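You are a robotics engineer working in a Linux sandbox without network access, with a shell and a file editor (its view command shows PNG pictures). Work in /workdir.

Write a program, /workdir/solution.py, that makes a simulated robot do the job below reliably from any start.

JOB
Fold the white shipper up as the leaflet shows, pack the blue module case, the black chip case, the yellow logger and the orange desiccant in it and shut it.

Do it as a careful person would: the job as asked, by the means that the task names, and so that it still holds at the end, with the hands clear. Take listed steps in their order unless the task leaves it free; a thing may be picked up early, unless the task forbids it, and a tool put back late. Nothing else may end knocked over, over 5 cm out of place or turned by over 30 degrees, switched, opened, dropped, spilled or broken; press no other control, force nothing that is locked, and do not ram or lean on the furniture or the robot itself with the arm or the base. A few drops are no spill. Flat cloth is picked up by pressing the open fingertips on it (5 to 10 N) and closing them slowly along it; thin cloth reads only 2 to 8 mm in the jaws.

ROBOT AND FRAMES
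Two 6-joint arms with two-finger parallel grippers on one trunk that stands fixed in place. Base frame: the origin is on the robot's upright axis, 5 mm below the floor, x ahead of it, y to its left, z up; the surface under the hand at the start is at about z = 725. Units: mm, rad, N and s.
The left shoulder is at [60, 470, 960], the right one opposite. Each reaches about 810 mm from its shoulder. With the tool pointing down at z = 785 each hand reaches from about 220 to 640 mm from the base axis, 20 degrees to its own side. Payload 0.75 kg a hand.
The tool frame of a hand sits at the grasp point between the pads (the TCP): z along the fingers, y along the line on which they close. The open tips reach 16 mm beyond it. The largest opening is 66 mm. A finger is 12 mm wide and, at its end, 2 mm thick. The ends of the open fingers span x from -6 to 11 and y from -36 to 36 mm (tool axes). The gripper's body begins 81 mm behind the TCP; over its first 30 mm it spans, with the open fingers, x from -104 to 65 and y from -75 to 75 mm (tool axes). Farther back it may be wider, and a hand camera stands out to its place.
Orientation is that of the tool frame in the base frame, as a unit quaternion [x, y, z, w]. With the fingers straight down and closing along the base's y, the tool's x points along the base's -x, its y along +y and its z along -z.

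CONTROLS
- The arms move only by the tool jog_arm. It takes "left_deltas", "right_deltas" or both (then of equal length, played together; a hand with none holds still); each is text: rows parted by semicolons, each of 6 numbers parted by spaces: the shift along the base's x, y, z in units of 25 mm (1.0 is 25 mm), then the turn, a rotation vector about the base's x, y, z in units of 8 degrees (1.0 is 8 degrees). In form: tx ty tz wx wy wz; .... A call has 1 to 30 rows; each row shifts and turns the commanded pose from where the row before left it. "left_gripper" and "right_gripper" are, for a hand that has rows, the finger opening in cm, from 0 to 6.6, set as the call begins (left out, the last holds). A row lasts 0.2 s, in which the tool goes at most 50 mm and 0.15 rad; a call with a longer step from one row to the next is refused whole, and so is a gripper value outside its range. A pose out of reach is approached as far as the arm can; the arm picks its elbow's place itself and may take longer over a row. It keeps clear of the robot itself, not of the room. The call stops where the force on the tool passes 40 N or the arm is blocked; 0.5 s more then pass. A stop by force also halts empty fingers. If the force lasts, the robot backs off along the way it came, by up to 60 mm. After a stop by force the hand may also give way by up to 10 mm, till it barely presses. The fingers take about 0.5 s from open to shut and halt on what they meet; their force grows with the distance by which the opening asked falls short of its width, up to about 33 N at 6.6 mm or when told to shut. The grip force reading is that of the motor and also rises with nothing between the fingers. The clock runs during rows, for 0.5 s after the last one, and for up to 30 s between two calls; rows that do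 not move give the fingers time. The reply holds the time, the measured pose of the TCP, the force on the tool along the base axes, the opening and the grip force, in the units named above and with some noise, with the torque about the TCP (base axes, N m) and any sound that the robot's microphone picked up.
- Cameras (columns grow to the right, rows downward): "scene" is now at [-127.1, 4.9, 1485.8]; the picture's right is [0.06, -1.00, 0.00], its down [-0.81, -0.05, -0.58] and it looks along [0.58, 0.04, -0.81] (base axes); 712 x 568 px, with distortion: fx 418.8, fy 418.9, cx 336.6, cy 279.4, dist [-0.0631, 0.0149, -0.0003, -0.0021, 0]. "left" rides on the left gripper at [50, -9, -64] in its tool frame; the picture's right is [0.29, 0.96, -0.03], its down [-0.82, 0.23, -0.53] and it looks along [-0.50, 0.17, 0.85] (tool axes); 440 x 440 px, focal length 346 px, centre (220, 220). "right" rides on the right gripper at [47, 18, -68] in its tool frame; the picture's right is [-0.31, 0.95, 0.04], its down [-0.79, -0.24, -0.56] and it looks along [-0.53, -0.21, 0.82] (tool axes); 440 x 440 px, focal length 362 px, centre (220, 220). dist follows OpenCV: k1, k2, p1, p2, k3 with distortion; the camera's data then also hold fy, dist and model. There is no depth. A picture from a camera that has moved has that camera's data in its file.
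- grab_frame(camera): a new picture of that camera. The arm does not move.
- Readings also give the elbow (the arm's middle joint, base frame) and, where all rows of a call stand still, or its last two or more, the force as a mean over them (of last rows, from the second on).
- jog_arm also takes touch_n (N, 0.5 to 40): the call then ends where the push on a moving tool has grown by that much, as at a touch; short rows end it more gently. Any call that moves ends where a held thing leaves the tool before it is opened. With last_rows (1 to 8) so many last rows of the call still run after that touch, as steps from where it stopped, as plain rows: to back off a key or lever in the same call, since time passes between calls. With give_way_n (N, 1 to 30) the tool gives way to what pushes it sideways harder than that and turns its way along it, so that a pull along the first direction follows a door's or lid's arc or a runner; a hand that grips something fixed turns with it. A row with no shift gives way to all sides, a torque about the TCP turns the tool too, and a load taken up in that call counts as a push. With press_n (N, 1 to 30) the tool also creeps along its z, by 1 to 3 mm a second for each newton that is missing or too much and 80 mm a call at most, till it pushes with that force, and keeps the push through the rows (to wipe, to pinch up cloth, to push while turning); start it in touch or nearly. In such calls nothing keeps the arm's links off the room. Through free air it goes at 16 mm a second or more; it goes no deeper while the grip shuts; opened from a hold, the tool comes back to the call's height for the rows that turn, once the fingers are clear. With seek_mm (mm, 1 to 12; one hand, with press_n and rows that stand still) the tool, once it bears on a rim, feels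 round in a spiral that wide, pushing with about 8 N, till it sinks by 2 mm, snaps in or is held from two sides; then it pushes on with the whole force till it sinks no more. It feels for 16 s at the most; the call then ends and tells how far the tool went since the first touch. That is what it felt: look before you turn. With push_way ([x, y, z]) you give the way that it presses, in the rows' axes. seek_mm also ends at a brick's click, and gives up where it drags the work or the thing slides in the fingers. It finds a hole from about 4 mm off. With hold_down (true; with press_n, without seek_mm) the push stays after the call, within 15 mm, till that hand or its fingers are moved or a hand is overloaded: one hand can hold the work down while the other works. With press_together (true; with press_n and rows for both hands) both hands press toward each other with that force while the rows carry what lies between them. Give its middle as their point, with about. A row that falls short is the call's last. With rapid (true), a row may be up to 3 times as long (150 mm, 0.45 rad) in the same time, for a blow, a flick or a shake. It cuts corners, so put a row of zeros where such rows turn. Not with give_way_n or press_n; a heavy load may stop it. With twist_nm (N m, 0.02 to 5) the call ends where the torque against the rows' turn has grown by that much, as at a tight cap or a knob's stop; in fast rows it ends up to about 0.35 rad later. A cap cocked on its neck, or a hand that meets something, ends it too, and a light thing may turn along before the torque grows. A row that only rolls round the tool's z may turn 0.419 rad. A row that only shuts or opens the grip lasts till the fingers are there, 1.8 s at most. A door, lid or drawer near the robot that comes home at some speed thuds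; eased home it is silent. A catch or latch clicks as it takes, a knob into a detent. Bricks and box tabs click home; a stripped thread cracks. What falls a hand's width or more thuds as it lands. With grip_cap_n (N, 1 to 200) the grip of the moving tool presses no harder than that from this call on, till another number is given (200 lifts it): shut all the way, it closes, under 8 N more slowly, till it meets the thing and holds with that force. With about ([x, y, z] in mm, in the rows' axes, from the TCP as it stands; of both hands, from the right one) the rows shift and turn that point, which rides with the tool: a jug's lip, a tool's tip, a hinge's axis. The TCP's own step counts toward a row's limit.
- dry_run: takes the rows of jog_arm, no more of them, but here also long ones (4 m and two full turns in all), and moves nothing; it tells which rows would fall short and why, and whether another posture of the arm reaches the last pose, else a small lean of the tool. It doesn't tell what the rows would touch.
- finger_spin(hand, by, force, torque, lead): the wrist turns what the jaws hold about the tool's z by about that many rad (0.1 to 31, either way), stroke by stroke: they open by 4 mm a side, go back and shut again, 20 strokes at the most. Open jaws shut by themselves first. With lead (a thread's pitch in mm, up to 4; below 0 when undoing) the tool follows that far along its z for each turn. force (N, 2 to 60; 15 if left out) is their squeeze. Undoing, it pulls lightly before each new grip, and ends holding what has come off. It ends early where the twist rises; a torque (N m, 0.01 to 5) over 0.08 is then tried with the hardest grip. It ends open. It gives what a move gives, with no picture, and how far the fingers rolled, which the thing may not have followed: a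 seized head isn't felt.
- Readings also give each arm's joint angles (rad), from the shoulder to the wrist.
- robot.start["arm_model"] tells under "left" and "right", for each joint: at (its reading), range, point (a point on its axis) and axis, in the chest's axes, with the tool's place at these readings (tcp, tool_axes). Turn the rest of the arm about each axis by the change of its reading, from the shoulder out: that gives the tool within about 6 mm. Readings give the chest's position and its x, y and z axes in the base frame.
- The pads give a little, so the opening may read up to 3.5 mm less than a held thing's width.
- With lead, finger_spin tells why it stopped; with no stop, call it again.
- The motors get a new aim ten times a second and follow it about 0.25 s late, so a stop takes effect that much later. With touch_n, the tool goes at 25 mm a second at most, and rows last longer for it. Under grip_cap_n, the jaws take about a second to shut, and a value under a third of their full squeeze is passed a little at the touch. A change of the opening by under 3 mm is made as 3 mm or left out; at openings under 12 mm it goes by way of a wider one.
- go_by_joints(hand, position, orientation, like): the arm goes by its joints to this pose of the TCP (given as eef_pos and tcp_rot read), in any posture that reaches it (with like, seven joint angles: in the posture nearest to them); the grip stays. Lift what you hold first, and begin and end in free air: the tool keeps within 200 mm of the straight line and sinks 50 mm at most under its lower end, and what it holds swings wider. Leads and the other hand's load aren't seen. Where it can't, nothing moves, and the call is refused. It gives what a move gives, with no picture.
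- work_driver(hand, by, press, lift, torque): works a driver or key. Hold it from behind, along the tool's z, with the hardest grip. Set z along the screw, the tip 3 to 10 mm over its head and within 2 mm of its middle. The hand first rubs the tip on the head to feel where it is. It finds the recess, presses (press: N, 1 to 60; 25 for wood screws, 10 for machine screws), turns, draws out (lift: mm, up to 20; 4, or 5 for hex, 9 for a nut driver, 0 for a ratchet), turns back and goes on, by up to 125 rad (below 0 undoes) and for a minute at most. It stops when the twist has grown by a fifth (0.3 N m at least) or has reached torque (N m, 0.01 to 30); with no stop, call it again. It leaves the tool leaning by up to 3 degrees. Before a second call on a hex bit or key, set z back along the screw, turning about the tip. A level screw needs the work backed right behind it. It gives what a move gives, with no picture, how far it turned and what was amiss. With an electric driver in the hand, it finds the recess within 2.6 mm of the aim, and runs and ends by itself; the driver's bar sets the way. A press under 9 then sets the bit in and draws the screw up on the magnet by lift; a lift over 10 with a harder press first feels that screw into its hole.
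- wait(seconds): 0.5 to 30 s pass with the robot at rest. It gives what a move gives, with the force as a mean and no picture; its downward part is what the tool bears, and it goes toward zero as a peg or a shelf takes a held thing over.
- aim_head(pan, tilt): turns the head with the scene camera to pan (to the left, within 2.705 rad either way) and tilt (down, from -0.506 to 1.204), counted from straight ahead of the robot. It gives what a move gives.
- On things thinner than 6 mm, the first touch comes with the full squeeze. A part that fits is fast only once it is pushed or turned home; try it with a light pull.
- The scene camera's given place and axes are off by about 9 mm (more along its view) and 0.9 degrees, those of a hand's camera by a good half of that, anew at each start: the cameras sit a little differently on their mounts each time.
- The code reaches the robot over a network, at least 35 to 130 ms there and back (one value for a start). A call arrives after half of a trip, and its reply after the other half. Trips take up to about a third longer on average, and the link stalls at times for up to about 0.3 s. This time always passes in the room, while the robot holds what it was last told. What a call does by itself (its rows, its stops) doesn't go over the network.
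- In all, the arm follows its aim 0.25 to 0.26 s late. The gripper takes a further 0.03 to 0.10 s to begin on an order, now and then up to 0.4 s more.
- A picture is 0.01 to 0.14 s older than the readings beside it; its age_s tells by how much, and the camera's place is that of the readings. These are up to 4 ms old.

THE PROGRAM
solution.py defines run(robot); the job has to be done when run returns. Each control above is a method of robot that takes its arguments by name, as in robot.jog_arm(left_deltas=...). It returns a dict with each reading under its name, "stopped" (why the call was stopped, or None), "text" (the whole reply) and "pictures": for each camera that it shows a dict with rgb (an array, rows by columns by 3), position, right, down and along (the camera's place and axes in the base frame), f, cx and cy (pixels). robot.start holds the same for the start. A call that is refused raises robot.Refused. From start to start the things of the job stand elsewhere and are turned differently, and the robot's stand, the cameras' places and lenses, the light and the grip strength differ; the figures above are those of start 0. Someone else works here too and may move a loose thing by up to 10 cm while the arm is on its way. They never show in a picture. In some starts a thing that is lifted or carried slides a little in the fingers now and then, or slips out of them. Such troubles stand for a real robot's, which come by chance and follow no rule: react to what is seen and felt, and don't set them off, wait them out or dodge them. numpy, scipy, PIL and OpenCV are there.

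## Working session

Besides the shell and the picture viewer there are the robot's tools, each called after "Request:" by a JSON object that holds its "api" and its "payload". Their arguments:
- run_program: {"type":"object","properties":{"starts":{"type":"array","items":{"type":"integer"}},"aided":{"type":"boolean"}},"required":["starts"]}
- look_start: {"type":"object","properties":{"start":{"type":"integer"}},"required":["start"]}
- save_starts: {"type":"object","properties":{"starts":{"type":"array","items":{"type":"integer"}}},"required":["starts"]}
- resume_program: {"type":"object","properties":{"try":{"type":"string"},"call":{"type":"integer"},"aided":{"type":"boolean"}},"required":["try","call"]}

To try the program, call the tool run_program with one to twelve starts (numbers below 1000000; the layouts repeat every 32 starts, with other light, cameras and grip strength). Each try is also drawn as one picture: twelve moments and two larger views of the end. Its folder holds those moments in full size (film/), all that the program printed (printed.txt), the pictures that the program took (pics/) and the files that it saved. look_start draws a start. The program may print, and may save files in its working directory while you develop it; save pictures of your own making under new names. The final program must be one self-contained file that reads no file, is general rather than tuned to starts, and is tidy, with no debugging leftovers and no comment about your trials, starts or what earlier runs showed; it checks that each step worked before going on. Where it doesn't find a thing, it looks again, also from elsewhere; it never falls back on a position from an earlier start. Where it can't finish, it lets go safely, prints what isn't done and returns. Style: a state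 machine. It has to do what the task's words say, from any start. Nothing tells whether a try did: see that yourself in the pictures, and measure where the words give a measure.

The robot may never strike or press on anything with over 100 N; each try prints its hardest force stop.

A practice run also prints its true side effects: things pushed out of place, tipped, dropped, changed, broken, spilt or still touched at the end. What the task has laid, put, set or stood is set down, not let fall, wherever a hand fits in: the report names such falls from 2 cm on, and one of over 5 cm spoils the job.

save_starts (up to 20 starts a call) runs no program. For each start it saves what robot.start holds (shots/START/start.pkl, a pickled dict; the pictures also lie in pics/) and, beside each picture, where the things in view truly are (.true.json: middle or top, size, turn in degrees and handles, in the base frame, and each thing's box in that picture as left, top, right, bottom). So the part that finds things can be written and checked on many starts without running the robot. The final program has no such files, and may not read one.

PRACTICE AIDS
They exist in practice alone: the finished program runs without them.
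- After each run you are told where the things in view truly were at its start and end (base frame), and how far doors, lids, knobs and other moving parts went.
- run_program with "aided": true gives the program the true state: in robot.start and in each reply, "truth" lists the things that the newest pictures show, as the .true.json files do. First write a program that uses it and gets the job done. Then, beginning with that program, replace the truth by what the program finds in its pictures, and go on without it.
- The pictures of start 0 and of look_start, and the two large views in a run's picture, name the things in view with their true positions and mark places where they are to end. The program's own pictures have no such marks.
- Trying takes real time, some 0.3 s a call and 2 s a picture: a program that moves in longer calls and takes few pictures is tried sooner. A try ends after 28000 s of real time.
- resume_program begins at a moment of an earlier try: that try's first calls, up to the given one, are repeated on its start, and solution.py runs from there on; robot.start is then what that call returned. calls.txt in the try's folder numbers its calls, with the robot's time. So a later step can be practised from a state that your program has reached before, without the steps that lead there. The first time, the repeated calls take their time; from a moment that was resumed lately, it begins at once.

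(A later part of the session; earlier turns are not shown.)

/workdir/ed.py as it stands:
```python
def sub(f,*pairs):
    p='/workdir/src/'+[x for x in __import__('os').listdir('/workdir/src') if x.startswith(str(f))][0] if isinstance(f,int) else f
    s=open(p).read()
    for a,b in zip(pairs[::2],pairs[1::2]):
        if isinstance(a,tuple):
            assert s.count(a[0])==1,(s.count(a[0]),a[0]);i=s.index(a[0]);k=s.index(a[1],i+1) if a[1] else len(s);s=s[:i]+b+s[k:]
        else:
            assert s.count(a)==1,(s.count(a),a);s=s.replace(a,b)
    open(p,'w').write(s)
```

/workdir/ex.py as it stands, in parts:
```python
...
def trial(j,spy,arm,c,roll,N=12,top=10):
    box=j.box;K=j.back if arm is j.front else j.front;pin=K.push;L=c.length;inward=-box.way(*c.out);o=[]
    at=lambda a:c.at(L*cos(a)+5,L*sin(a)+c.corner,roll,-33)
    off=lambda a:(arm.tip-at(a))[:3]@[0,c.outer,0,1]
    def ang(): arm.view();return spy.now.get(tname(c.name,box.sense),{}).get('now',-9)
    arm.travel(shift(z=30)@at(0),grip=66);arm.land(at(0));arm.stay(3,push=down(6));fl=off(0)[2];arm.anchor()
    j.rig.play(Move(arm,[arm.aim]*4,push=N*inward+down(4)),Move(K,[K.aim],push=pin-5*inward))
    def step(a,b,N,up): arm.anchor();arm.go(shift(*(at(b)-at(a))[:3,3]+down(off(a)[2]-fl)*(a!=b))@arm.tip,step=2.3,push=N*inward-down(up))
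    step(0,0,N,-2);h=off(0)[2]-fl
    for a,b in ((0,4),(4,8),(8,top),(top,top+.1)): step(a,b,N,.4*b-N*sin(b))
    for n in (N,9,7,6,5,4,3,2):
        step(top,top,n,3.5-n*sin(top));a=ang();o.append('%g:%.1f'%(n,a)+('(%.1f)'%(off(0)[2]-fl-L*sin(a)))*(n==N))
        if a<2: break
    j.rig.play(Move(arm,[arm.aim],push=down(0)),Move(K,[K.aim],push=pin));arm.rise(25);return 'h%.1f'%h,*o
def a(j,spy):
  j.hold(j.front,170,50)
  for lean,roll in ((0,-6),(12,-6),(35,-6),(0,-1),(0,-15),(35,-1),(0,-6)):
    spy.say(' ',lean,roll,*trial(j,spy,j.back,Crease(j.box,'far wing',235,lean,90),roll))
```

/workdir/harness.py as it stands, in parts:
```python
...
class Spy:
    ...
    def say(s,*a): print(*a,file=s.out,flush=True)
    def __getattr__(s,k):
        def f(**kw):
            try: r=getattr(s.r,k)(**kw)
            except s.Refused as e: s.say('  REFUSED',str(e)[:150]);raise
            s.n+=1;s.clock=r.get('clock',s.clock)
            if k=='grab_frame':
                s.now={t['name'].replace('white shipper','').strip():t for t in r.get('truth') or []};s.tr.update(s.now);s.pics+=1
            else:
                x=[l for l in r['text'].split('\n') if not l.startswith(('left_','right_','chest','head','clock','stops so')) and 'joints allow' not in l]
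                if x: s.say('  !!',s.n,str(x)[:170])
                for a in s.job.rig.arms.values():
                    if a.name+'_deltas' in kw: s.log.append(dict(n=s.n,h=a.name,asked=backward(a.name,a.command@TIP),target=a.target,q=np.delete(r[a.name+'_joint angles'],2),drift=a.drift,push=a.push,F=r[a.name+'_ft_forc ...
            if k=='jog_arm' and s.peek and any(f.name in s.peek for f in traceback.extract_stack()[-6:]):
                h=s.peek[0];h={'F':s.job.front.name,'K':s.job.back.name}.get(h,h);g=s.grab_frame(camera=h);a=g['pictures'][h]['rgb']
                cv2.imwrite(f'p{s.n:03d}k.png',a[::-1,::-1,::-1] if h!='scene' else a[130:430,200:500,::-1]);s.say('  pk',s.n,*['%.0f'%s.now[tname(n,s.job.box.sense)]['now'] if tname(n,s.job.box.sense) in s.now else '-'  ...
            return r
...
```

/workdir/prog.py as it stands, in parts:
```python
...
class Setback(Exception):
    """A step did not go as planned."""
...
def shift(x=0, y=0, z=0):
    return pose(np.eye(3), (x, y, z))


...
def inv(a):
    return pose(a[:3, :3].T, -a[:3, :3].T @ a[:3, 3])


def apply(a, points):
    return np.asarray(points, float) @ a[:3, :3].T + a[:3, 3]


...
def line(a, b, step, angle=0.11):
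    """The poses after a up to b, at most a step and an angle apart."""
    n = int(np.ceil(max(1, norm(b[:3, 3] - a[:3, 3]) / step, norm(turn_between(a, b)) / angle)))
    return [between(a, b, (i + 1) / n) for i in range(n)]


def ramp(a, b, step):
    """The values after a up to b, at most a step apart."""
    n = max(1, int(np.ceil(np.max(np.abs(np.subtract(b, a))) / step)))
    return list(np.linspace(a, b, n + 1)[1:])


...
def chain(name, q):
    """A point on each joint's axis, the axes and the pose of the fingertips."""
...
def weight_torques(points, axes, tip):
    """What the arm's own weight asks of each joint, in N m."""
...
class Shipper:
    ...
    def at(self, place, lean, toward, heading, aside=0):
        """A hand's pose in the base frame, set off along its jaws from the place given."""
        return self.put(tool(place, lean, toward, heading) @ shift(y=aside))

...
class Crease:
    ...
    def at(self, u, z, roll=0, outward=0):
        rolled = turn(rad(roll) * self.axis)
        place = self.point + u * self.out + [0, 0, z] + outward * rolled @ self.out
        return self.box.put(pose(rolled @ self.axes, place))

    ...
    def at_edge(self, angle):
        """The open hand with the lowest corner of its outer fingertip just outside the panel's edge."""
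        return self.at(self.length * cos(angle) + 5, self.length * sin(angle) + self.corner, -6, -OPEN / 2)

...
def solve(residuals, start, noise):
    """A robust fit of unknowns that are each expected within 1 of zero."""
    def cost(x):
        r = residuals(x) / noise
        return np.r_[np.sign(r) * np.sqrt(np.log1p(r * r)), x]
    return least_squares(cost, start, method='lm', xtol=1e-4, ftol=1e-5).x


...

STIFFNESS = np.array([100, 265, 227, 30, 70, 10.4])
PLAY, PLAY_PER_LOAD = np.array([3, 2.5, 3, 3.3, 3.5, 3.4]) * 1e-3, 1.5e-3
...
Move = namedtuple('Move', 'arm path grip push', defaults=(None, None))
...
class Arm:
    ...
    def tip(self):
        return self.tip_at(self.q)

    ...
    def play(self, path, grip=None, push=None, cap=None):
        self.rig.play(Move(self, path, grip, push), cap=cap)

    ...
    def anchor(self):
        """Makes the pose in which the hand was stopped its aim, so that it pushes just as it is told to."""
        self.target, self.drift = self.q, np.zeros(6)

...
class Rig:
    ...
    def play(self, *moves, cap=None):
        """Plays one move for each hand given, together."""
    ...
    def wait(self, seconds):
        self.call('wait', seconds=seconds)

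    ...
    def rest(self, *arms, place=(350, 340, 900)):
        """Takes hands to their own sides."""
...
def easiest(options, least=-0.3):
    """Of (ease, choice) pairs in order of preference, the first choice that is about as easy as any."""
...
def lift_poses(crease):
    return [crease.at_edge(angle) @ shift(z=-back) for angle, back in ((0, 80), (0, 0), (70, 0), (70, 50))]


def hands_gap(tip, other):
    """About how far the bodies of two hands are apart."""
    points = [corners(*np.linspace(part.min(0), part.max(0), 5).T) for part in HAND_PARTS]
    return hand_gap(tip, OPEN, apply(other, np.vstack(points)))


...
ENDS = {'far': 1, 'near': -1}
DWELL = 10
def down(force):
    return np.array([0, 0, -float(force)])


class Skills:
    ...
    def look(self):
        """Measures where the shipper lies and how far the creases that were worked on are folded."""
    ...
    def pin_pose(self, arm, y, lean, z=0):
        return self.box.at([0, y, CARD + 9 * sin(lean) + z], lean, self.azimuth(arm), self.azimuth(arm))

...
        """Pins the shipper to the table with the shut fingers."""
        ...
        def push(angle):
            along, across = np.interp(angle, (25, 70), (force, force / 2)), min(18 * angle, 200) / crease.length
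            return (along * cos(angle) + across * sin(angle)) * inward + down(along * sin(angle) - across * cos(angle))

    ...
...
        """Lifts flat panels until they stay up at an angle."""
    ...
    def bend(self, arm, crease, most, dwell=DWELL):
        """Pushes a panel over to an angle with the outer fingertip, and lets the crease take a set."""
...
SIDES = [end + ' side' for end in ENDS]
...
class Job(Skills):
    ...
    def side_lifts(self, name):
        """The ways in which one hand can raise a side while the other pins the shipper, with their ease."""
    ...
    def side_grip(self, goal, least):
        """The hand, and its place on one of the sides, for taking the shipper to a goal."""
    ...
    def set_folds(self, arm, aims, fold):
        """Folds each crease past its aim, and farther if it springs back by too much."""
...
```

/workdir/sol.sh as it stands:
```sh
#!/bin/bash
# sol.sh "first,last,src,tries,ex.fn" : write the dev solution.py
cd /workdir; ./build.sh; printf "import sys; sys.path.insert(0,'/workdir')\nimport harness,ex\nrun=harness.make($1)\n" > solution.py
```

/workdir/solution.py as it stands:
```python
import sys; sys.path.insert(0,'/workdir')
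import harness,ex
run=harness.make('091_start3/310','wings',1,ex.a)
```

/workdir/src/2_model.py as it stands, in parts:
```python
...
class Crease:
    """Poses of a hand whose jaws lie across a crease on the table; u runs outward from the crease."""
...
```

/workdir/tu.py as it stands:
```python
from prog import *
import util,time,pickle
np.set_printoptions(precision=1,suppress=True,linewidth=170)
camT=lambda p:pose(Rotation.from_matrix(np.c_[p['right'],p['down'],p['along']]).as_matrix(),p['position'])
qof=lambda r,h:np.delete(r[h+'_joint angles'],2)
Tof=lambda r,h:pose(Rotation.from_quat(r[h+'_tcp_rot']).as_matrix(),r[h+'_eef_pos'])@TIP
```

```bash
cd /workdir; export OMP_NUM_THREADS=1 OPENBLAS_NUM_THREADS=1; cat > fk.py <<'E'
from lq import *
np.set_printoptions(precision=2)
for d in sorted(glob.glob('runs/09[12]*'))[::2]:
 L=pickle.load(open(d+'/log.pkl','rb'));X=[];Y=[]
 for e in L:
    if e['asked'] is None or e['q'][4]<.3 or e['q'][2]<.6: continue
    P,A,T=chain(e['h'],e['q']);J=np.c_[np.cross(A,T[:3,3]-P)/1000,A];M=-np.linalg.inv(J)[:3];ld=weight_torques(P,A,T)
    X.append(np.c_[M*(e['asked']-e['q']),(M*ld)[:,1:5]]);Y.append(e['F'])
 X=np.vstack(X);Y=np.concatenate(Y);r=least_squares(lambda k:X@k-Y,np.ones(10),loss='soft_l1');print(d[5:],len(Y),r.x[:6].round(),'sag',r.x[6:]/r.x[1:5]*1000,'res',np.percentile(abs(r.fun),[50,90,99]))
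E
python3 fk.py
```

```text
091_start10 954 [ 47. 116.  89.   1. -55.  -9.] sag [   2.01    2.92 -447.92   11.25] res [ 1.66  6.47 13.96]
091_start3 1359 [ 56. 100.  78. -19. -72.  -8.] sag [ 2.48  1.87 54.24 12.94] res [ 1.78  5.92 15.78]
091_start4 837 [ 45. 117.  72. -50. -45. -21.] sag [ 1.68  1.48 45.54 22.63] res [ 1.73  5.61 13.07]
092_start10 996 [ 48. 114. 108. -32. -58.  17.] sag [ 2.72  2.5  20.34  8.15] res [ 2.21  6.44 14.11]
092_start4 1617 [ 47. 106.  69. -43. -64.  -0.] sag [ 2.3   3.06 35.63 -0.21] res [ 2.38  7.71 16.53]
```

```bash
cd /workdir; export OMP_NUM_THREADS=1 OPENBLAS_NUM_THREADS=1; cat > fk.py <<'E'
from lq import *
np.set_printoptions(precision=2)
for d,lams in (('runs/091_start3',(0,.03,.1,.3)),('runs/092_start4',(0,.03,.1)),('runs/092_start10',(0,.03,.1))):
 for lam in lams:
  L=pickle.load(open(d+'/log.pkl','rb'));X=[];Y=[]
  for e in L:
    if e['asked'] is None or e['q'][4]<.3 or e['q'][2]<.6: continue
    P,A,T=chain(e['h'],e['q']);J=np.c_[np.cross(A,(T@inv(TIP))[:3,3]-P)/1000,A*lam];M=-np.linalg.solve(J.T@J+np.diag([1e-5]*3+[1e-3]*3),J.T)[:3];ld=weight_torques(P,A,T)
    X.append(np.c_[M*(e['asked']-e['q']),(M*ld)[:,1:5]]);Y.append(e['F'])
  X=np.vstack(X);Y=np.concatenate(Y);r=least_squares(lambda k:X@k-Y,np.ones(10),loss='soft_l1');print(d[5:],lam,r.x[:6].round(),'sag',r.x[6:]/r.x[1:5]*1000,'res',np.percentile(abs(r.fun),[50,90,99]))
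E
python3 fk.py
```

```text
091_start3 0 [   64.   139.   148.   134.   174. -1514.] sag [  2.54   2.6  -13.29  -3.1 ] res [ 1.79  4.88 13.02]
091_start3 0.03 [ 62. 130. 135. 106. 187.  10.] sag [ 2.37  1.95  1.57 -0.57] res [ 1.77  4.92 14.55]
091_start3 0.1 [ 64. 109. 104. -40. -42. -28.] sag [ 2.43  1.83 36.72 12.47] res [ 1.64  6.15 15.41]
091_start3 0.3 [ 58. 102.  81. -25. -70. -12.] sag [ 2.46  1.83 49.43 12.93] res [ 1.78  5.85 15.9 ]
092_start4 0 [  63.  159.  131.  221.  166. 2834.] sag [3.12 3.91 2.77 9.42] res [2.06 5.93 9.62]
092_start4 0.03 [ 73. 144. 121. 138. 181. -83.] sag [ 3.11  3.94  3.71 12.39] res [ 2.08  6.47 11.25]
092_start4 0.1 [  67.  118.   92. -102.   -7.  -59.] sag [  2.3    3.03  43.17 -12.04] res [ 2.19  7.39 14.1 ]
092_start10 0 [ 60. 168. 164. 231. 156. 211.] sag [ 3.08  3.11 16.82  2.77] res [2.07 5.7  8.13]
092_start10 0.03 [ 71. 155. 175.  98. 162. -36.] sag [ 3.    2.93 13.25  3.36] res [2.15 6.11 9.17]
092_start10 0.1 [ 65. 132. 149. -51.  -6. -48.] sag [  2.45   2.12  84.09 171.53] res [ 2.16  6.65 12.92]
```

```bash
cd /workdir; export OMP_NUM_THREADS=1 OPENBLAS_NUM_THREADS=1; cat > fk.py <<'E'
from lq import *
img=np.full((600,1250,3),255,np.uint8)
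for d,col in (('runs/091_start3',(200,0,0)),('runs/093_start3',(200,0,0)),('runs/092_start10',(0,0,200))):
  L=pickle.load(open(d+'/log.pkl','rb'));X=[];Y=[];Z=[]
  for e in L:
    if e['asked'] is None or e['q'][4]<.3 or e['q'][2]<.6: continue
    P,A,T=chain(e['h'],e['q']);J=np.cross(A,T[:3,3]-P)/1000;ld=weight_torques(P,A,T)
    X.append(-J@e['F']);Y.append(e['asked']-e['q']+SAG*ld);Z.append(J@e['push'])
  X,Y,Z=map(np.array,(X,Y,Z));print(d,(Z*X).sum(0)/(Z*Y).sum(0),(Z*X).sum(0)/(Z*Z).sum(0))
  for i,s in enumerate((10,25,15,4,5)):
    for r,W in enumerate((X,Z)):
      cx,cy=125+250*i,150+300*r;cv2.line(img,(cx-120,cy),(cx+120,cy),0);cv2.line(img,(cx,cy-140),(cx,cy+140),0);k=int(s/STIFFNESS[i]*1400);cv2.line(img,(cx-120,cy+k),(cx+120,cy-k),(0,180,0))
      for x,y in zip(W[:,i],Y[:,i]): cv2.circle(img,(int(cx+x/s*120),int(cy-y*1400)),1,col,-1)
cv2.imwrite('v/b.png',img)
E
python3 fk.py
```

```text
runs/091_start3 [ 72.9 227.9 257.5  67.3 166.4   0. ] [0.8 1.1 1.1 1.1 1.1 1. ]
runs/093_start3 [ 80.6 252.2 278.8  63.1 254.5  -0. ] [0.5 1.  1.  0.8 0.8 1. ]
runs/092_start10 [ 75.8 238.4 311.4  68.9 130.8  -0. ] [0.7 1.1 1.1 1.  1.1 0.9]
```

View /workdir/v/b.png

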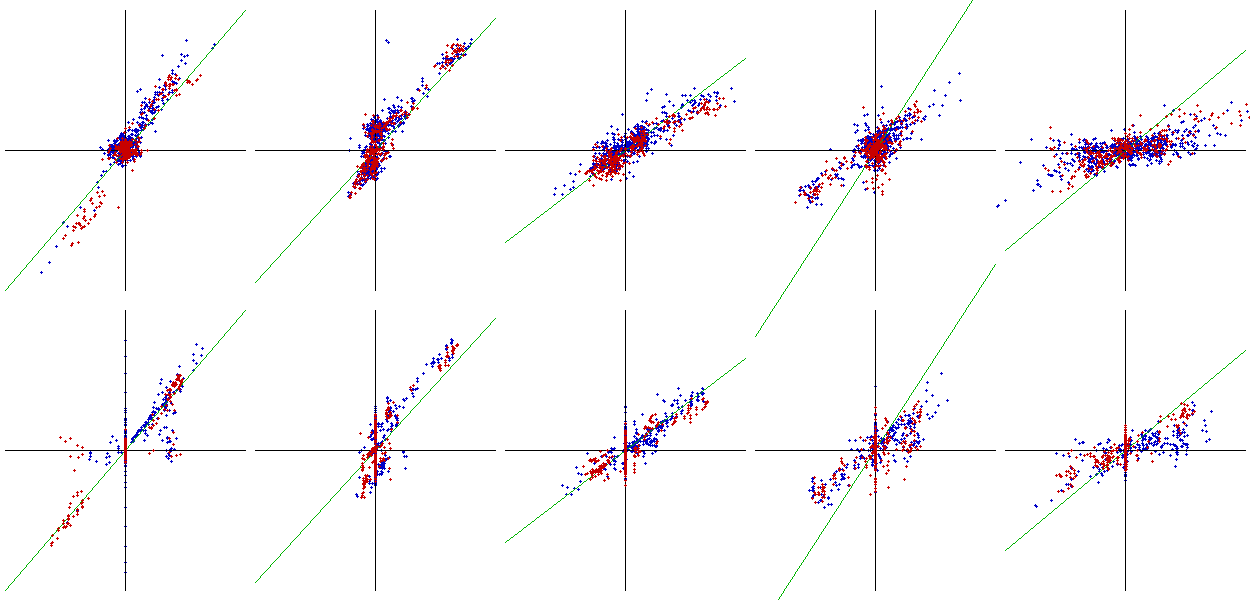

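```bash
cd /workdir; export OMP_NUM_THREADS=1 OPENBLAS_NUM_THREADS=1; cat > fk.py <<'E'
from lq import *
def data(pat):
 S=[]
 for d in sorted(glob.glob('runs/'+pat)):
  for e in pickle.load(open(d+'/log.pkl','rb')):
    W=[w[0] for w in e['where']]
    if e['asked'] is None or norm(e['push'])<8 or 'lock' in W and e['w']>3 or 'shut' in W: continue
    P,A,T=chain(e['h'],e['q']);p=min((apply(T,[4,s*e['w']/2,0]) for s in(1,-1)),key=lambda p:p[:2]@e['push'][:2]);J=np.cross(A,p-P)/1000;ld=weight_torques(P,A,T)
    S.append((J[:5],(e['asked']-e['q']+SAG*ld)[:5],(PLAY+PLAY_PER_LOAD*abs(ld))[:5],-np.array(e['F'])))
 return [np.array(x) for x in zip(*S)]
for pat in ('088*','091*','092*','09[12]_start4','09[12]_start10','09[12]_start5','09[13]_start3'):
  J,D,W,F=data(pat)
  def res(k):
    M=np.concatenate([J/k[:,None]/W[...,None],np.tile(np.eye(3)/5,(len(J),1,1))],1);y=np.c_[D/W,F/5];f=(np.linalg.pinv(M)@y[...,None]);return ((M@f)[...,0]-y).ravel()
  r=least_squares(res,[80,240,270,67,150.],loss='soft_l1');print(pat,len(J),r.x.round(),r.fun.reshape(-1,8).std(0).round(2)*10)
E
python3 fk.py
```

```text
088* 378 [ 69. 232. 296.  60. 149.] [ 2.9  6.7 15.1 16.3 10.1  8.   6.9  5.8]
091* 453 [ 76. 226. 278.  63. 130.] [ 3.7  6.7 12.7 17.   9.   9.2  6.5  5.6]
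092* 647 [ 91. 220. 297.  64. 134.] [ 3.3  5.5 12.1 19.3  7.1  5.5  7.5  4.3]
09[12]_start4 340 [ 92. 219. 301.  63. 139.] [ 3.6  5.9 13.3 23.3  7.7  6.9  7.9  4.4]
09[12]_start10 235 [ 87. 222. 301.  62. 127.] [ 3.3  7.2 12.6 15.6  7.5  8.2  7.9  5.4]
09[12]_start5 211 [ 84. 224. 272.  65. 130.] [ 3.   4.9  8.3 13.3  7.7  6.9  5.8  4.6]
09[13]_start3 183 [ 77. 228. 263.  63. 142.] [ 4.6  5.5 11.  15.4  7.6  7.4  5.8  5.4]
```

```bash
cd /workdir; export OMP_NUM_THREADS=1 OPENBLAS_NUM_THREADS=1; python3 - <<'E'
from ed import sub
sub(4,"[100, 265, 227, 30, 70, 10.4]","[82, 225, 285, 63, 133, 10.4]")
sub('/workdir/harness.py',"F=r[a.name+'_ft_force'],","F=r[a.name+'_ft_force'],M=r[a.name+'_moment'],")
sub('/workdir/ex.py',("def a(j,spy)",None),'''def a(j,spy):
  j.hold(j.front,170)
  for n,al,lean in (('far wing',197,37),('near wing',197,37),('far wing',205,22),('near wing',205,22),('flap',0,0)):
    spy.say(' ',n,lean,*trial(j,spy,j.back,Crease(j.box,n,al,lean,90+90*(n=='flap')),-6,11,9));j.rig.rest(j.back);spy.say('   moved %.0f'%j.look(),apply(inv(j.box.frame),j.front.tip[:3,3]))
''',"(N,9,7,6,5,4,3,2)","(N,8,6,5,4,3)","if a<2: break","if a<3 or a>13: break","shift(z=30)@at(0)","at(0)@shift(z=-70)")
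E
./sol.sh "'091_start3/310','wings',1,ex.a"
```

```text
(no output)
```

Request:
{"api": "resume_program", "payload": {"try": "091_start3", "call": 310, "aided": true}}

```text
start 3: the program ran to its end; ended at 966 s after 119 calls; force stops 0; side effects: shipper lid is still touched; picture: runs/094_start3/film.png
truly, at the start (base frame, mm): white shipper middle [371.0, -73.0, 730.0], turned 35.0 degrees; blue module case middle [330.0, -387.0, 736.0], turned -78.0 degrees; white shipper inside top [370.0, -72.0, 731.0], turned 35.0 degrees; black chip case middle [306.0, 377.0, 737.0], turned -78.0 degrees; yellow logger middle [416.0, 246.0, 738.0], turned 72.0 degrees; orange desiccant middle [553.0, -306.0, 738.0], turned -19.0 degrees; white shipper inner wall middle [466.0, -210.0, 730.0], turned to -0.0 degrees (shut 90.0, open 0.0); white shipper wall top middle [451.0, -188.0, 730.0], turned to -0.0 degrees (shut 90.0, open 0.0); white shipper front wall middle [435.0, -165.0, 730.0], turned to -0.0 degrees (shut 90.0, open 0.0); white shipper left front ear middle [332.0, -238.0, 730.0], turned to -0.0 degrees (shut 90.0, open 0.0); white shipper right lid wing middle [340.0, 174.0, 730.0], turned to 0.0 degrees (shut 90.0, open 0.0); white shipper right back ear middle [411.0, 89.0, 730.0], turned to 0.0 degrees (shut 90.0, open 0.0); white shipper lid middle [247.0, 105.0, 730.0], turned to -0.0 degrees (shut 90.0, open 0.0); white shipper back wall middle [308.0, 18.0, 730.0], turned to -0.0 degrees (shut 90.0, open 0.0); white shipper lid flap middle [189.0, 188.0, 730.0], turned to 0.0 degrees (shut 90.0, open 0.0); white shipper right front ear middle [539.0, -94.0, 730.0], turned to -0.0 degrees (shut 90.0, open 0.0)
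truly, at the end (base frame, mm): white shipper middle [405.0, -51.0, 730.0], turned -1.0 degrees; blue module case middle [330.0, -387.0, 736.0], turned -78.0 degrees; white shipper inside top [405.0, -49.0, 731.0], turned -1.0 degrees; black chip case middle [306.0, 377.0, 737.0], turned -78.0 degrees; yellow logger middle [423.0, 428.0, 738.0], turned 30.0 degrees; orange desiccant middle [553.0, -306.0, 738.0], turned -19.0 degrees; white shipper back wall middle [408.0, 60.0, 730.0], turned to -0.0 degrees (shut 90.0, open 0.0); white shipper lid middle [411.0, 166.0, 730.0], turned to 0.0 degrees (shut 90.0, open 0.0); white shipper right lid wing middle [527.0, 167.0, 730.0], turned to 0.6 degrees (shut 90.0, open 0.0); white shipper left lid wing middle [295.0, 172.0, 730.0], turned to 0.9 degrees (shut 90.0, open 0.0); white shipper lid flap middle [413.0, 268.0, 730.0], turned to 0.6 degrees (shut 90.0, open 0.0); white shipper right side middle [507.0, -53.0, 754.0], turned to 88.9 degrees (shut 90.0, open 0.0); white shipper left side middle [303.0, -48.0, 754.0], turned to 88.8 degrees (shut 90.0, open 0.0); white shipper inner wall middle [403.0, -131.0, 755.0], turned to 97.2 degrees (shut 90.0, open 0.0); white shipper wall top middle [403.0, -134.0, 779.0], turned to 81.9 degrees (shut 90.0, open 0.0); shipper leaflet middle [759.0, -83.0, 861.0], turned -95.0 degrees
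truly, parts that move: white shipper inner wall turns from 90 (shut) to 0 (open) degrees: -0 at the start, -0 to 97.2 on the way, 97.2 at the end; white shipper wall top turns from 90 (shut) to 0 (open) degrees: -0 at the start, -0 to 81.9 on the way, 81.9 at the end; white shipper front wall turns from 90 (shut) to 0 (open) degrees: -0 at the start, -0 to 89.5 on the way, 89.5 at the end; white shipper left front ear turns from 90 (shut) to 0 (open) degrees: -0 at the start, -0 to -0 on the way, -0 at the end; white shipper right lid wing turns from 90 (shut) to 0 (open) degrees: 0 at the start, 0 to 10.5 on the way, 0.6 at the end; white shipper right back ear turns from 90 (shut) to 0 (open) degrees: 0 at the start, 0 to 87.7 on the way, 87.6 at the end; white shipper lid turns from 90 (shut) to 0 (open) degrees: -0 at the start, -0 to 0.1 on the way, 0 at the end; white shipper back wall turns from 90 (shut) to 0 (open) degrees: -0 at the start, -0 to -0 on the way, -0 at the end
```

```bash
cd /workdir; export OMP_NUM_THREADS=1 OPENBLAS_NUM_THREADS=1; cat runs/$(ls runs | tail -1)/out.txt | cut -c1-200; cat > fm.py <<'E'
from lq import *
np.set_printoptions(precision=2)
L=pickle.load(open(sorted(glob.glob('runs/*'))[-1]+'/log.pkl','rb'));X=[];Y=[];G=[];Ms=[]
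for e in L:
    P,A,T=chain(e['h'],e['q']);J=np.c_[np.cross(A,(T@inv(TIP))[:3,3]-P)/1000,A];Y.append(-J@np.r_[e['F'],e['M']]);X.append(e['asked']-e['q']);G.append(weight_torques(P,A,T));Ms.append(norm(e['M']))
X,Y,G=map(np.array,(X,Y,G));print('M',np.percentile(Ms,[50,90,100]))
for i in range(6):
    D=np.c_[X[:,i],G[:,i]];k=np.linalg.lstsq(D,Y[:,i],rcond=1e-6)[0];D2=np.c_[X,G[:,i]];k2=np.linalg.lstsq(D2,Y[:,i],rcond=1e-6)[0];print(i+1,k,'%.2f/%.2f'%((D@k-Y[:,i]).std(),Y[:,i].std()),k2.round(),'%.2f'%(D2@k2-Y[:,i]).std())
E
python3 fm.py
```

```text
310 wings
  far wing 37 h-0.0 11:9.2(-1.2) 8:9.2 6:9.3 5:9.3 4:9.3 3:0.4
   moved 0 [  0.6 170.3   7.6]
  near wing 37 h0.3 11:0.6(14.9)
   moved 0 [ -0.1 170.4   7. ]
  far wing 22 h-1.4 11:10.5(-1.8) 8:10.1 6:10.0 5:9.1 4:9.0 3:0.6
   moved 1 [  0.7 170.3   7.9]
  near wing 22 h0.7 11:8.5(-0.6) 8:8.3 6:7.8 5:7.4 4:0.9
   moved 0 [  0.2 170.6   8. ]
  flap 0 h0.3 11:9.4(0.3) 8:8.5 6:8.5 5:8.5 4:8.1 3:5.9
   moved 0 [  0.2 170.4   8.3]
M [0.19 0.35 1.09]
1 [72.61  0.  ] 0.51/1.91 [61. -5.  9. 18. 24. 16.  0.] 0.45
2 [213.04   0.56] 1.69/5.72 [ 12. 141. 112. -89. -31. -57.   1.] 1.15
3 [204.86   0.75] 1.37/3.50 [ -0.  10. 143. -45. 109. -18.   1.] 1.08
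4 [26.08  0.72] 0.56/0.73 [  5.  -4. -17.  32.  -7.  21.   1.] 0.23
5 [144.6    0.06] 0.77/1.52 [ -2. -32.  50.   4. 120.  11.   0.] 0.53
6 [2.15 1.48] 0.05/0.06 [ 0.  2.  1.  5. -0.  6. -0.] 0.04
```

```bash
cd /workdir; export OMP_NUM_THREADS=1 OPENBLAS_NUM_THREADS=1; python3 - <<'E'
from ed import sub
sub(6,("        angles = [0, 0, 3, 6","        self.rig.play(Move(arm, [arm.aim], push=down(0))"),'''        angles = [0, 0, 4, 8, 12, 17, 24, most]
        for start, end in zip(angles, angles[1:]):
            if offset(start) @ inward > 15 + start / 3:
                break
            arm.anchor()
            here = shift(z=floor - offset(start)[2]) @ arm.tip
            arm.play([shift(*(crease.at_edge(angle) - crease.at_edge(start))[:3, 3]) @ here
                      for angle in ramp(start, end, 130 / crease.length)], push=push(end) + down(2 * (end == 0)))
            if end in (12, 24):
                self.rig.wait(DWELL / 2)
''',"min(18 * angle, 200) / crease.length","min(13 * angle, 160) / crease.length","(11, 12, 13, 11, 14, 12, None)","(10, 11, 12, 9, 13, 11, None)",
"    def lift(self, arm,",'''    def edge_holds(self, arm, name, pin):
        """The ways to take a panel's edge about in line with the pinning hand, with their ease, upright ones first."""
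        azimuth, y = self.azimuth(arm), apply(inv(self.box.frame), pin[:3, 3])[1]
        for lean, offset in itertools.product((15, 22, 30, 37, 45), (25, 35)):
            crease = Crease(self.box, name, y + offset * np.sign(azimuth), lean, azimuth)
            if min(hands_gap(tip, pin) for tip in lift_poses(crease)) > 14:
                yield arm.ease(*lift_poses(crease)), crease

    def lift(self, arm,''',
"    def start_folds(self, arm, creases, most=70, least=14):","    def start_folds(self, arm, names, most=70, least=14):",
("            flat = [crease for crease in creases","            self.rig.rest(arm)"),'''            flat = [name for name in names if self.box.folds[name] < least]
            if not flat:
                return
            if force is None:
                raise Setback(f'the {flat[0]} does not come up')
            for name in flat:
                crease = Crease(self.box, name, 0, 0, 180)
                if name.split()[0] in ENDS:
                    crease = easiest(self.edge_holds(arm, name, self.other(arm).aim))
                self.lift(arm, crease, most, force * min(1, 75 / crease.length))
    ''',
"        holder = self.back if arm is self.front else self.front\n","        holder = self.other(arm)\n",
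"    def look(self):",'''    def other(self, arm):
        return self.back if arm is self.front else self.front

    def look(self):''')
sub(7,("            azimuth = self.azimuth(arm)\n            for y in (0, 30","    def side_grip("),'''            for y, slant in itertools.product((0, 30, -30, 50, -50), (44, 32, 20)):
                pin = self.pin_pose(holder, y, slant)
                for ease, _ in self.edge_holds(arm, name, pin):
                    yield min(ease, holder.ease(pin, shift(z=85) @ pin)), (holder, y, slant)

''',"The ways in which one hand can raise a side while the other pins the shipper, with their ease.","The ways to pin the shipper so that the other hand can raise a side, with their ease.",
("                lifter, edge, pin =","                self.rig.rest()"),'''                holder, *pin = easiest(self.side_lifts(crease.name))
                self.hold(holder, *pin)
                self.start_folds(self.other(holder), [crease.name], least=24)
''',"[Crease(self.box, name, 10, 37, -90) for name in SIDES]","SIDES",
("\n        def crease(name, along, lean)","        self.rig.rest()"),'''        self.start_folds(self.back, aims)
        creases = {name: Crease(self.box, name, *((0, 0, 180) if name == 'flap' else (220, 30, 90))) for name in aims}
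        self.set_folds(self.back, aims, lambda name, most: self.bend(self.back, creases[name], most))
''',"self.start_folds(arm, [crease], most=55","self.start_folds(arm, ['front wall'], most=55",
"'near side', 10, 37","'near side', -10, 37","'far side', 10, 37","'far side', -10, 37","'near wing', 197, 37","'near wing', 220, 30")
E
./sol.sh "None,None,3"; time python3 mock.py 2>&1 | cut -c1-150 | grep "[:(]" | head -12; sed -n '/def start_folds/,/def bend/p' prog.py | tail -7
```

```text
                if name.split()[0] in ENDS:
                    crease = easiest(self.edge_holds(arm, name, self.other(arm).aim))
                self.lift(arm, crease, most, force * min(1, 75 / crease.length))
                self.rig.rest(arm)
            self.look()

    def bend(self, arm, crease, most, dwell=DWELL):
real	1m47.081s
user	3m31.336s
sys	0m0.186s
```

```bash
cd /workdir && wc -l src/*.py && cat src/6_skills.py
```

```text
  182 src/1_kin.py
  219 src/2_model.py
  314 src/3_vision.py
  266 src/4_motion.py
   82 src/5_plan.py
  247 src/6_skills.py
  396 src/7_job.py
 1706 total

# ---------------------------------------------------------------- skills

ENDS = {'far': 1, 'near': -1}
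DWELL = 10


def down(force):
    return np.array([0, 0, -float(force)])


class Skills:
    """What the hands can do with the shipper and the items. `front` and `back` are the hands at its two ends."""

    def __init__(self, robot):
        self.rig = Rig(robot)
        self.box = self.front = self.back = self.scene = None
        self.items, self.packed = {}, {}

    def azimuth(self, arm):
        return 90 if arm is self.back else -90

    def other(self, arm):
        return self.back if arm is self.front else self.front

    def look(self):
        """Measures where the shipper lies and how far the creases that were worked on are folded."""
        self.scene = self.rig.scene()
        box, view, results = self.box, self.scene, []
        raised = {name: (angle - 14, angle + 15) for name, angle in box.folds.items() if angle} | box.loose
        steady = [name for name in NAMES if name not in hanging_on(box.loose)]
        for span, only, loose in ((None, steady, box.loose), (None, NAMES, box.loose), ((140, 140), NAMES, box.loose),
                                  ((28, 28), steady, raised)):
            frame = search_shipper(view, box.frame, box.folds, span, only=only)
            results.append(measure_shipper(view, frame, box.folds, loose))
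            if results[-1][0] > 0.8:
                break
        share, frame, folds = max(results, key=lambda result: result[0])
        if share < 0.6:
            raise Setback('the shipper does not look as it should')
        moved = norm(frame[:3, 3] - box.frame[:3, 3])
        box.frame, box.folds, box.loose = frame, folds, {}
        self.rig.obstacles = box.cloud()
        return moved

    def hover(self, arm, where, grip):
        """Goes to a pose over the shipper, and makes sure that this still lies there."""
        arm.travel(where(), grip=grip, cap=FULL_GRIP)
        if self.look() > 20:
            raise Setback('the shipper has moved')

    def pin_pose(self, arm, y, lean, z=0):
        return self.box.at([0, y, CARD + 9 * sin(lean) + z], lean, self.azimuth(arm), self.azimuth(arm))

    def hold(self, arm, y, lean=40, force=24):
        """Pins the shipper to the table with the shut fingers."""
        self.hover(arm, lambda: self.pin_pose(arm, y, lean, 85), 0)
        arm.land(self.pin_pose(arm, y, lean))
        arm.stay(3, push=down(force / 2))
        arm.anchor()
        arm.stay(2, push=down(force))
        self.look()

    def hold_ridge(self):
        """Presses the top of the front wall down from outside, which also pins the shipper."""
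        self.hover(self.front, lambda: self.box.at([0, -72, 95], 64, -90, 180), 0)
        self.front.land(self.box.at([0, -72, 53], 64, -90, 180))
        self.front.press(down(22))

    def edge_holds(self, arm, name, pin):
        """The ways to take a panel's edge about in line with the pinning hand, with their ease, upright ones first."""
        azimuth, y = self.azimuth(arm), apply(inv(self.box.frame), pin[:3, 3])[1]
        for lean, offset in itertools.product((15, 22, 30, 37, 45), (25, 35)):
            crease = Crease(self.box, name, y + offset * np.sign(azimuth), lean, azimuth)
            if min(hands_gap(tip, pin) for tip in lift_poses(crease)) > 14:
                yield arm.ease(*lift_poses(crease)), crease

    def lift(self, arm, crease, most, force):
        """Raises a flat panel: a fingertip slides over the table against its edge and takes it up by friction."""
        holder = self.other(arm)
        inward, pinning = -self.box.way(*crease.out), holder.push

        def push(angle):
            along, across = np.interp(angle, (25, 70), (force, force / 2)), min(13 * angle, 160) / crease.length
            return (along * cos(angle) + across * sin(angle)) * inward + down(along * sin(angle) - across * cos(angle))

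        def offset(angle):
            return (arm.tip - crease.at_edge(angle))[:3] @ [0, crease.outer, 0, 1]

        arm.travel(lift_poses(crease)[0], grip=OPEN)
        arm.land(crease.at_edge(0))
        arm.stay(3, push=down(6))
        floor = offset(0)[2]
        arm.anchor()
        self.box.expect({crease.name: 0.48 * most})
        self.rig.play(Move(arm, [arm.aim] * 4, push=force * inward + down(4)),
                      Move(holder, [holder.aim], push=pinning - 0.55 * force * inward))
        angles = [0, 0, 4, 8, 12, 17, 24, most]
        for start, end in zip(angles, angles[1:]):
            if offset(start) @ inward > 15 + start / 3:
                break
            arm.anchor()
            here = shift(z=floor - offset(start)[2]) @ arm.tip
            arm.play([shift(*(crease.at_edge(angle) - crease.at_edge(start))[:3, 3]) @ here
                      for angle in ramp(start, end, 130 / crease.length)], push=push(end) + down(2 * (end == 0)))
            if end in (12, 24):
                self.rig.wait(DWELL / 2)
        self.rig.play(Move(arm, [arm.aim], push=down(0)), Move(holder, [holder.aim], push=pinning))
        arm.go(lift_poses(crease)[-1])

    def start_folds(self, arm, names, most=70, least=14):
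        """Lifts flat panels until they stay up at an angle."""
        for force in (10, 11, 12, 9, 13, 11, None):
            flat = [name for name in names if self.box.folds[name] < least]
            if not flat:
                return
            if force is None:
                raise Setback(f'the {flat[0]} does not come up')
            for name in flat:
                crease = Crease(self.box, name, 0, 0, 180)
                if name.split()[0] in ENDS:
                    crease = easiest(self.edge_holds(arm, name, self.other(arm).aim))
                self.lift(arm, crease, most, force * min(1, 75 / crease.length))
                self.rig.rest(arm)
            self.look()

    def bend(self, arm, crease, most, dwell=DWELL):
        """Pushes a panel over to an angle with the outer fingertip, and lets the crease take a set."""
        radius, start = 0.78 * crease.length, crease.slope()

        def at(u, z):
            return crease.at(u, z + 4, 0, -OPEN / 2)

        def arc(angle):
            return at(radius * cos(angle) + 1.5 * sin(angle), 1.5 + radius * sin(angle) - 1.5 * cos(angle))

        u, z = crease.length * cos(start), max(7, radius * sin(start) - 6)
        arm.travel(at(u + 11, 76), grip=OPEN)
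        arm.land(at(u + 11, z))
        self.box.expect({crease.name: max(start, 0.6 * most)})
        arm.play(line(arm.aim, at(u + 3 - 6 * cos(start), z), 4) + [arc(angle) for angle in ramp(start, most, 5)])
        beyond = np.zeros(3)
        for _ in range(7):
            u, z = crease.place(arm.tip)
            if deg(np.arctan2(z - 5.5, u + OPEN / 2)) > most - 4.4 or norm(beyond) > 40:
                break
            beyond += 0.9 * (arc(most) - arm.tip)[:3, 3]
            arm.go(shift(*beyond) @ arc(most), step=4)
        self.rig.wait(dwell)
        arm.play(arm.through(arc(most), step=8) + [arc(a) for a in ramp(most, self.box.folds[crease.name] - 16, 7)])
        arm.rise(45)

    def swing_ear(self, arm, name, most, lean):
        """Pushes an ear round its upright crease, low down, with the outer fingertip."""
        signs, azimuth = [ENDS[name.split()[0]], np.sign(self.azimuth(arm)), 1], self.azimuth(arm)

        def arc(angle, gap=3):
            place = [74.5 - 42 * sin(angle) + gap * cos(angle), 83.2 + 42 * cos(angle) + (gap + 3) * sin(angle), 17]
            return self.box.at(np.multiply(place, signs), lean, azimuth, azimuth)

        side = PANELS[name].parent
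        start = min(self.box.folds[name], 60)
        before = arc(start, 17 + 49 * max(0, cos(self.box.folds[side])))
        arm.travel(shift(z=62) @ before, grip=54)
        arm.land(before)
        self.box.expect({side: self.box.folds[side], name: 0.59 * most})
        arm.play(line(arm.aim, arc(start), 6) + [arc(angle) for angle in ramp(start, most, 7.5)])
        self.rig.wait(DWELL)
        arm.play([arc(angle, 6) for angle in ramp(most, 68, 12)])
        arm.rise(62)

    def drag(self, arm, crease, goal):
        """Takes a raised side by its faces and slides the shipper to a place."""
        box, length = self.box, crease.length
        start = min(crease.slope(), 80)
        reach, depth = length * cos(start), min(length * sin(start) - 3, 20)
        path = [(length * cos(a) - depth / np.tan(rad(a)) / 2, 1 + length * sin(a) - depth)
                for a in [start] + ramp(start, max(78, box.folds[crease.name]), 6)]
        first = (reach / 2, path[0][1])
        self.hover(arm, lambda: crease.at(reach / 2, 80), max(reach + 16, 34))
        arm.land(crease.at(*first))
        box.expect({crease.name: max(42, box.folds[crease.name])})
        arm.play([crease.at(*place) for place in [first] * 2 + path], grip=0, cap=25)
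        held = inv(box.frame) @ arm.aim
        frames, box.frame = [box.frame] + line(box.frame, goal, 8, 0.03), goal
        slack = np.clip(turn_between(frames[0], goal)[2] * 2, -0.04, 0.04)
        path = [frame @ held for frame in frames]
        arm.play(path + [pose(rz(slack) @ path[-1][:3, :3], path[-1][:3, 3])])
        arm.stay(2, grip=OPEN)
        arm.rise(55, cap=FULL_GRIP)
        self.rig.obstacles = box.cloud()

    def find_items(self):
        """Checks on the packed items, and finds the others from the head or, failing that, from the hands."""
        def search(view):
            for name in self.items:
                self.items[name] = self.items[name] or find_item(view, name, self.box.floor, (480, 0), (290, 700), 2)
            return all(self.items.values())

        self.rig.park()
        self.look()
        view = self.scene
        self.packed = {name: slot for name, slot in self.packed.items() if shows_at(view, name, self.box.frame, slot)}
        self.items = {name: None for name in ITEMS if name not in self.packed}
        lookouts = itertools.product(self.rig.arms.values(), [(360, 170), (300, 330), (470, 330), (470, 520), None])
        while not search(view):
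            arm, place = next(lookouts, (None, None))
            if arm is None:
                raise Setback('not found: ' + ', '.join(name for name, item in self.items.items() if not item))
            if place:
                self.rig.rest(arm, place=(*place, 1000))
            else:
                self.rig.park(arm)
            view = arm.view()
        for name, item in list(self.items.items()):
            slot = apply(inv(self.box.frame), item.place)[:2]
            if np.all(np.abs(slot) < (82, 64)):
                self.packed[self.items.pop(name).name] = slot

    def transfer(self, name, goals):
        """Looks at an item closely, takes it and sets it down at one of the goals."""
        item, arms = self.items[name], list(self.rig.arms.values())
        obstacles = np.vstack([self.box.cloud()] + [item_cloud(other) for other in self.items.values()
                                                    if other.name != name])
        self.rig.obstacles = obstacles
        arm, pick, drop = plan_transfer(arms, item, goals, obstacles)
        for _ in range(3):
            arm.travel(over(pick), grip=OPEN)
            item = find_item(arm.view(), name, item.place[2], item.place[:2], (140, 140), 0.6)
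            if item is None:
                raise Setback(f'the {name} is no longer there')
            before, (_, pick, drop) = pick, plan_transfer([arm], item, goals, obstacles)
            if norm(pick[:3, 3] - before[:3, 3]) < 14 and norm(turn_between(before, pick)) < 0.4:
                break
        length, width = item.size
        load = [corners([-length / 2, length / 2 + 7], [-width / 2, width / 2], [-14, 8])]
        arm.go(pick @ shift(z=-45), grip=width + 16)
        arm.land(pick)
        for step in (lambda: arm.stay(3, grip=0, cap=12), lambda: arm.rise(30, step=12),
                     lambda: arm.travel(arm.raised(drop, 72 if drop[2, 3] > pick[2, 3] + 1 else 30), load)):
            step()
            if abs(arm.width + 1.5 - width) > 10:
                raise Setback(f'the {name} is not in the jaws')
        arm.land(shift(z=-1) @ drop)
        arm.stay(2, grip=arm.width + 9)
        arm.go(arm.aim @ shift(z=-25), step=6)
        arm.rise(50, cap=FULL_GRIP)
```

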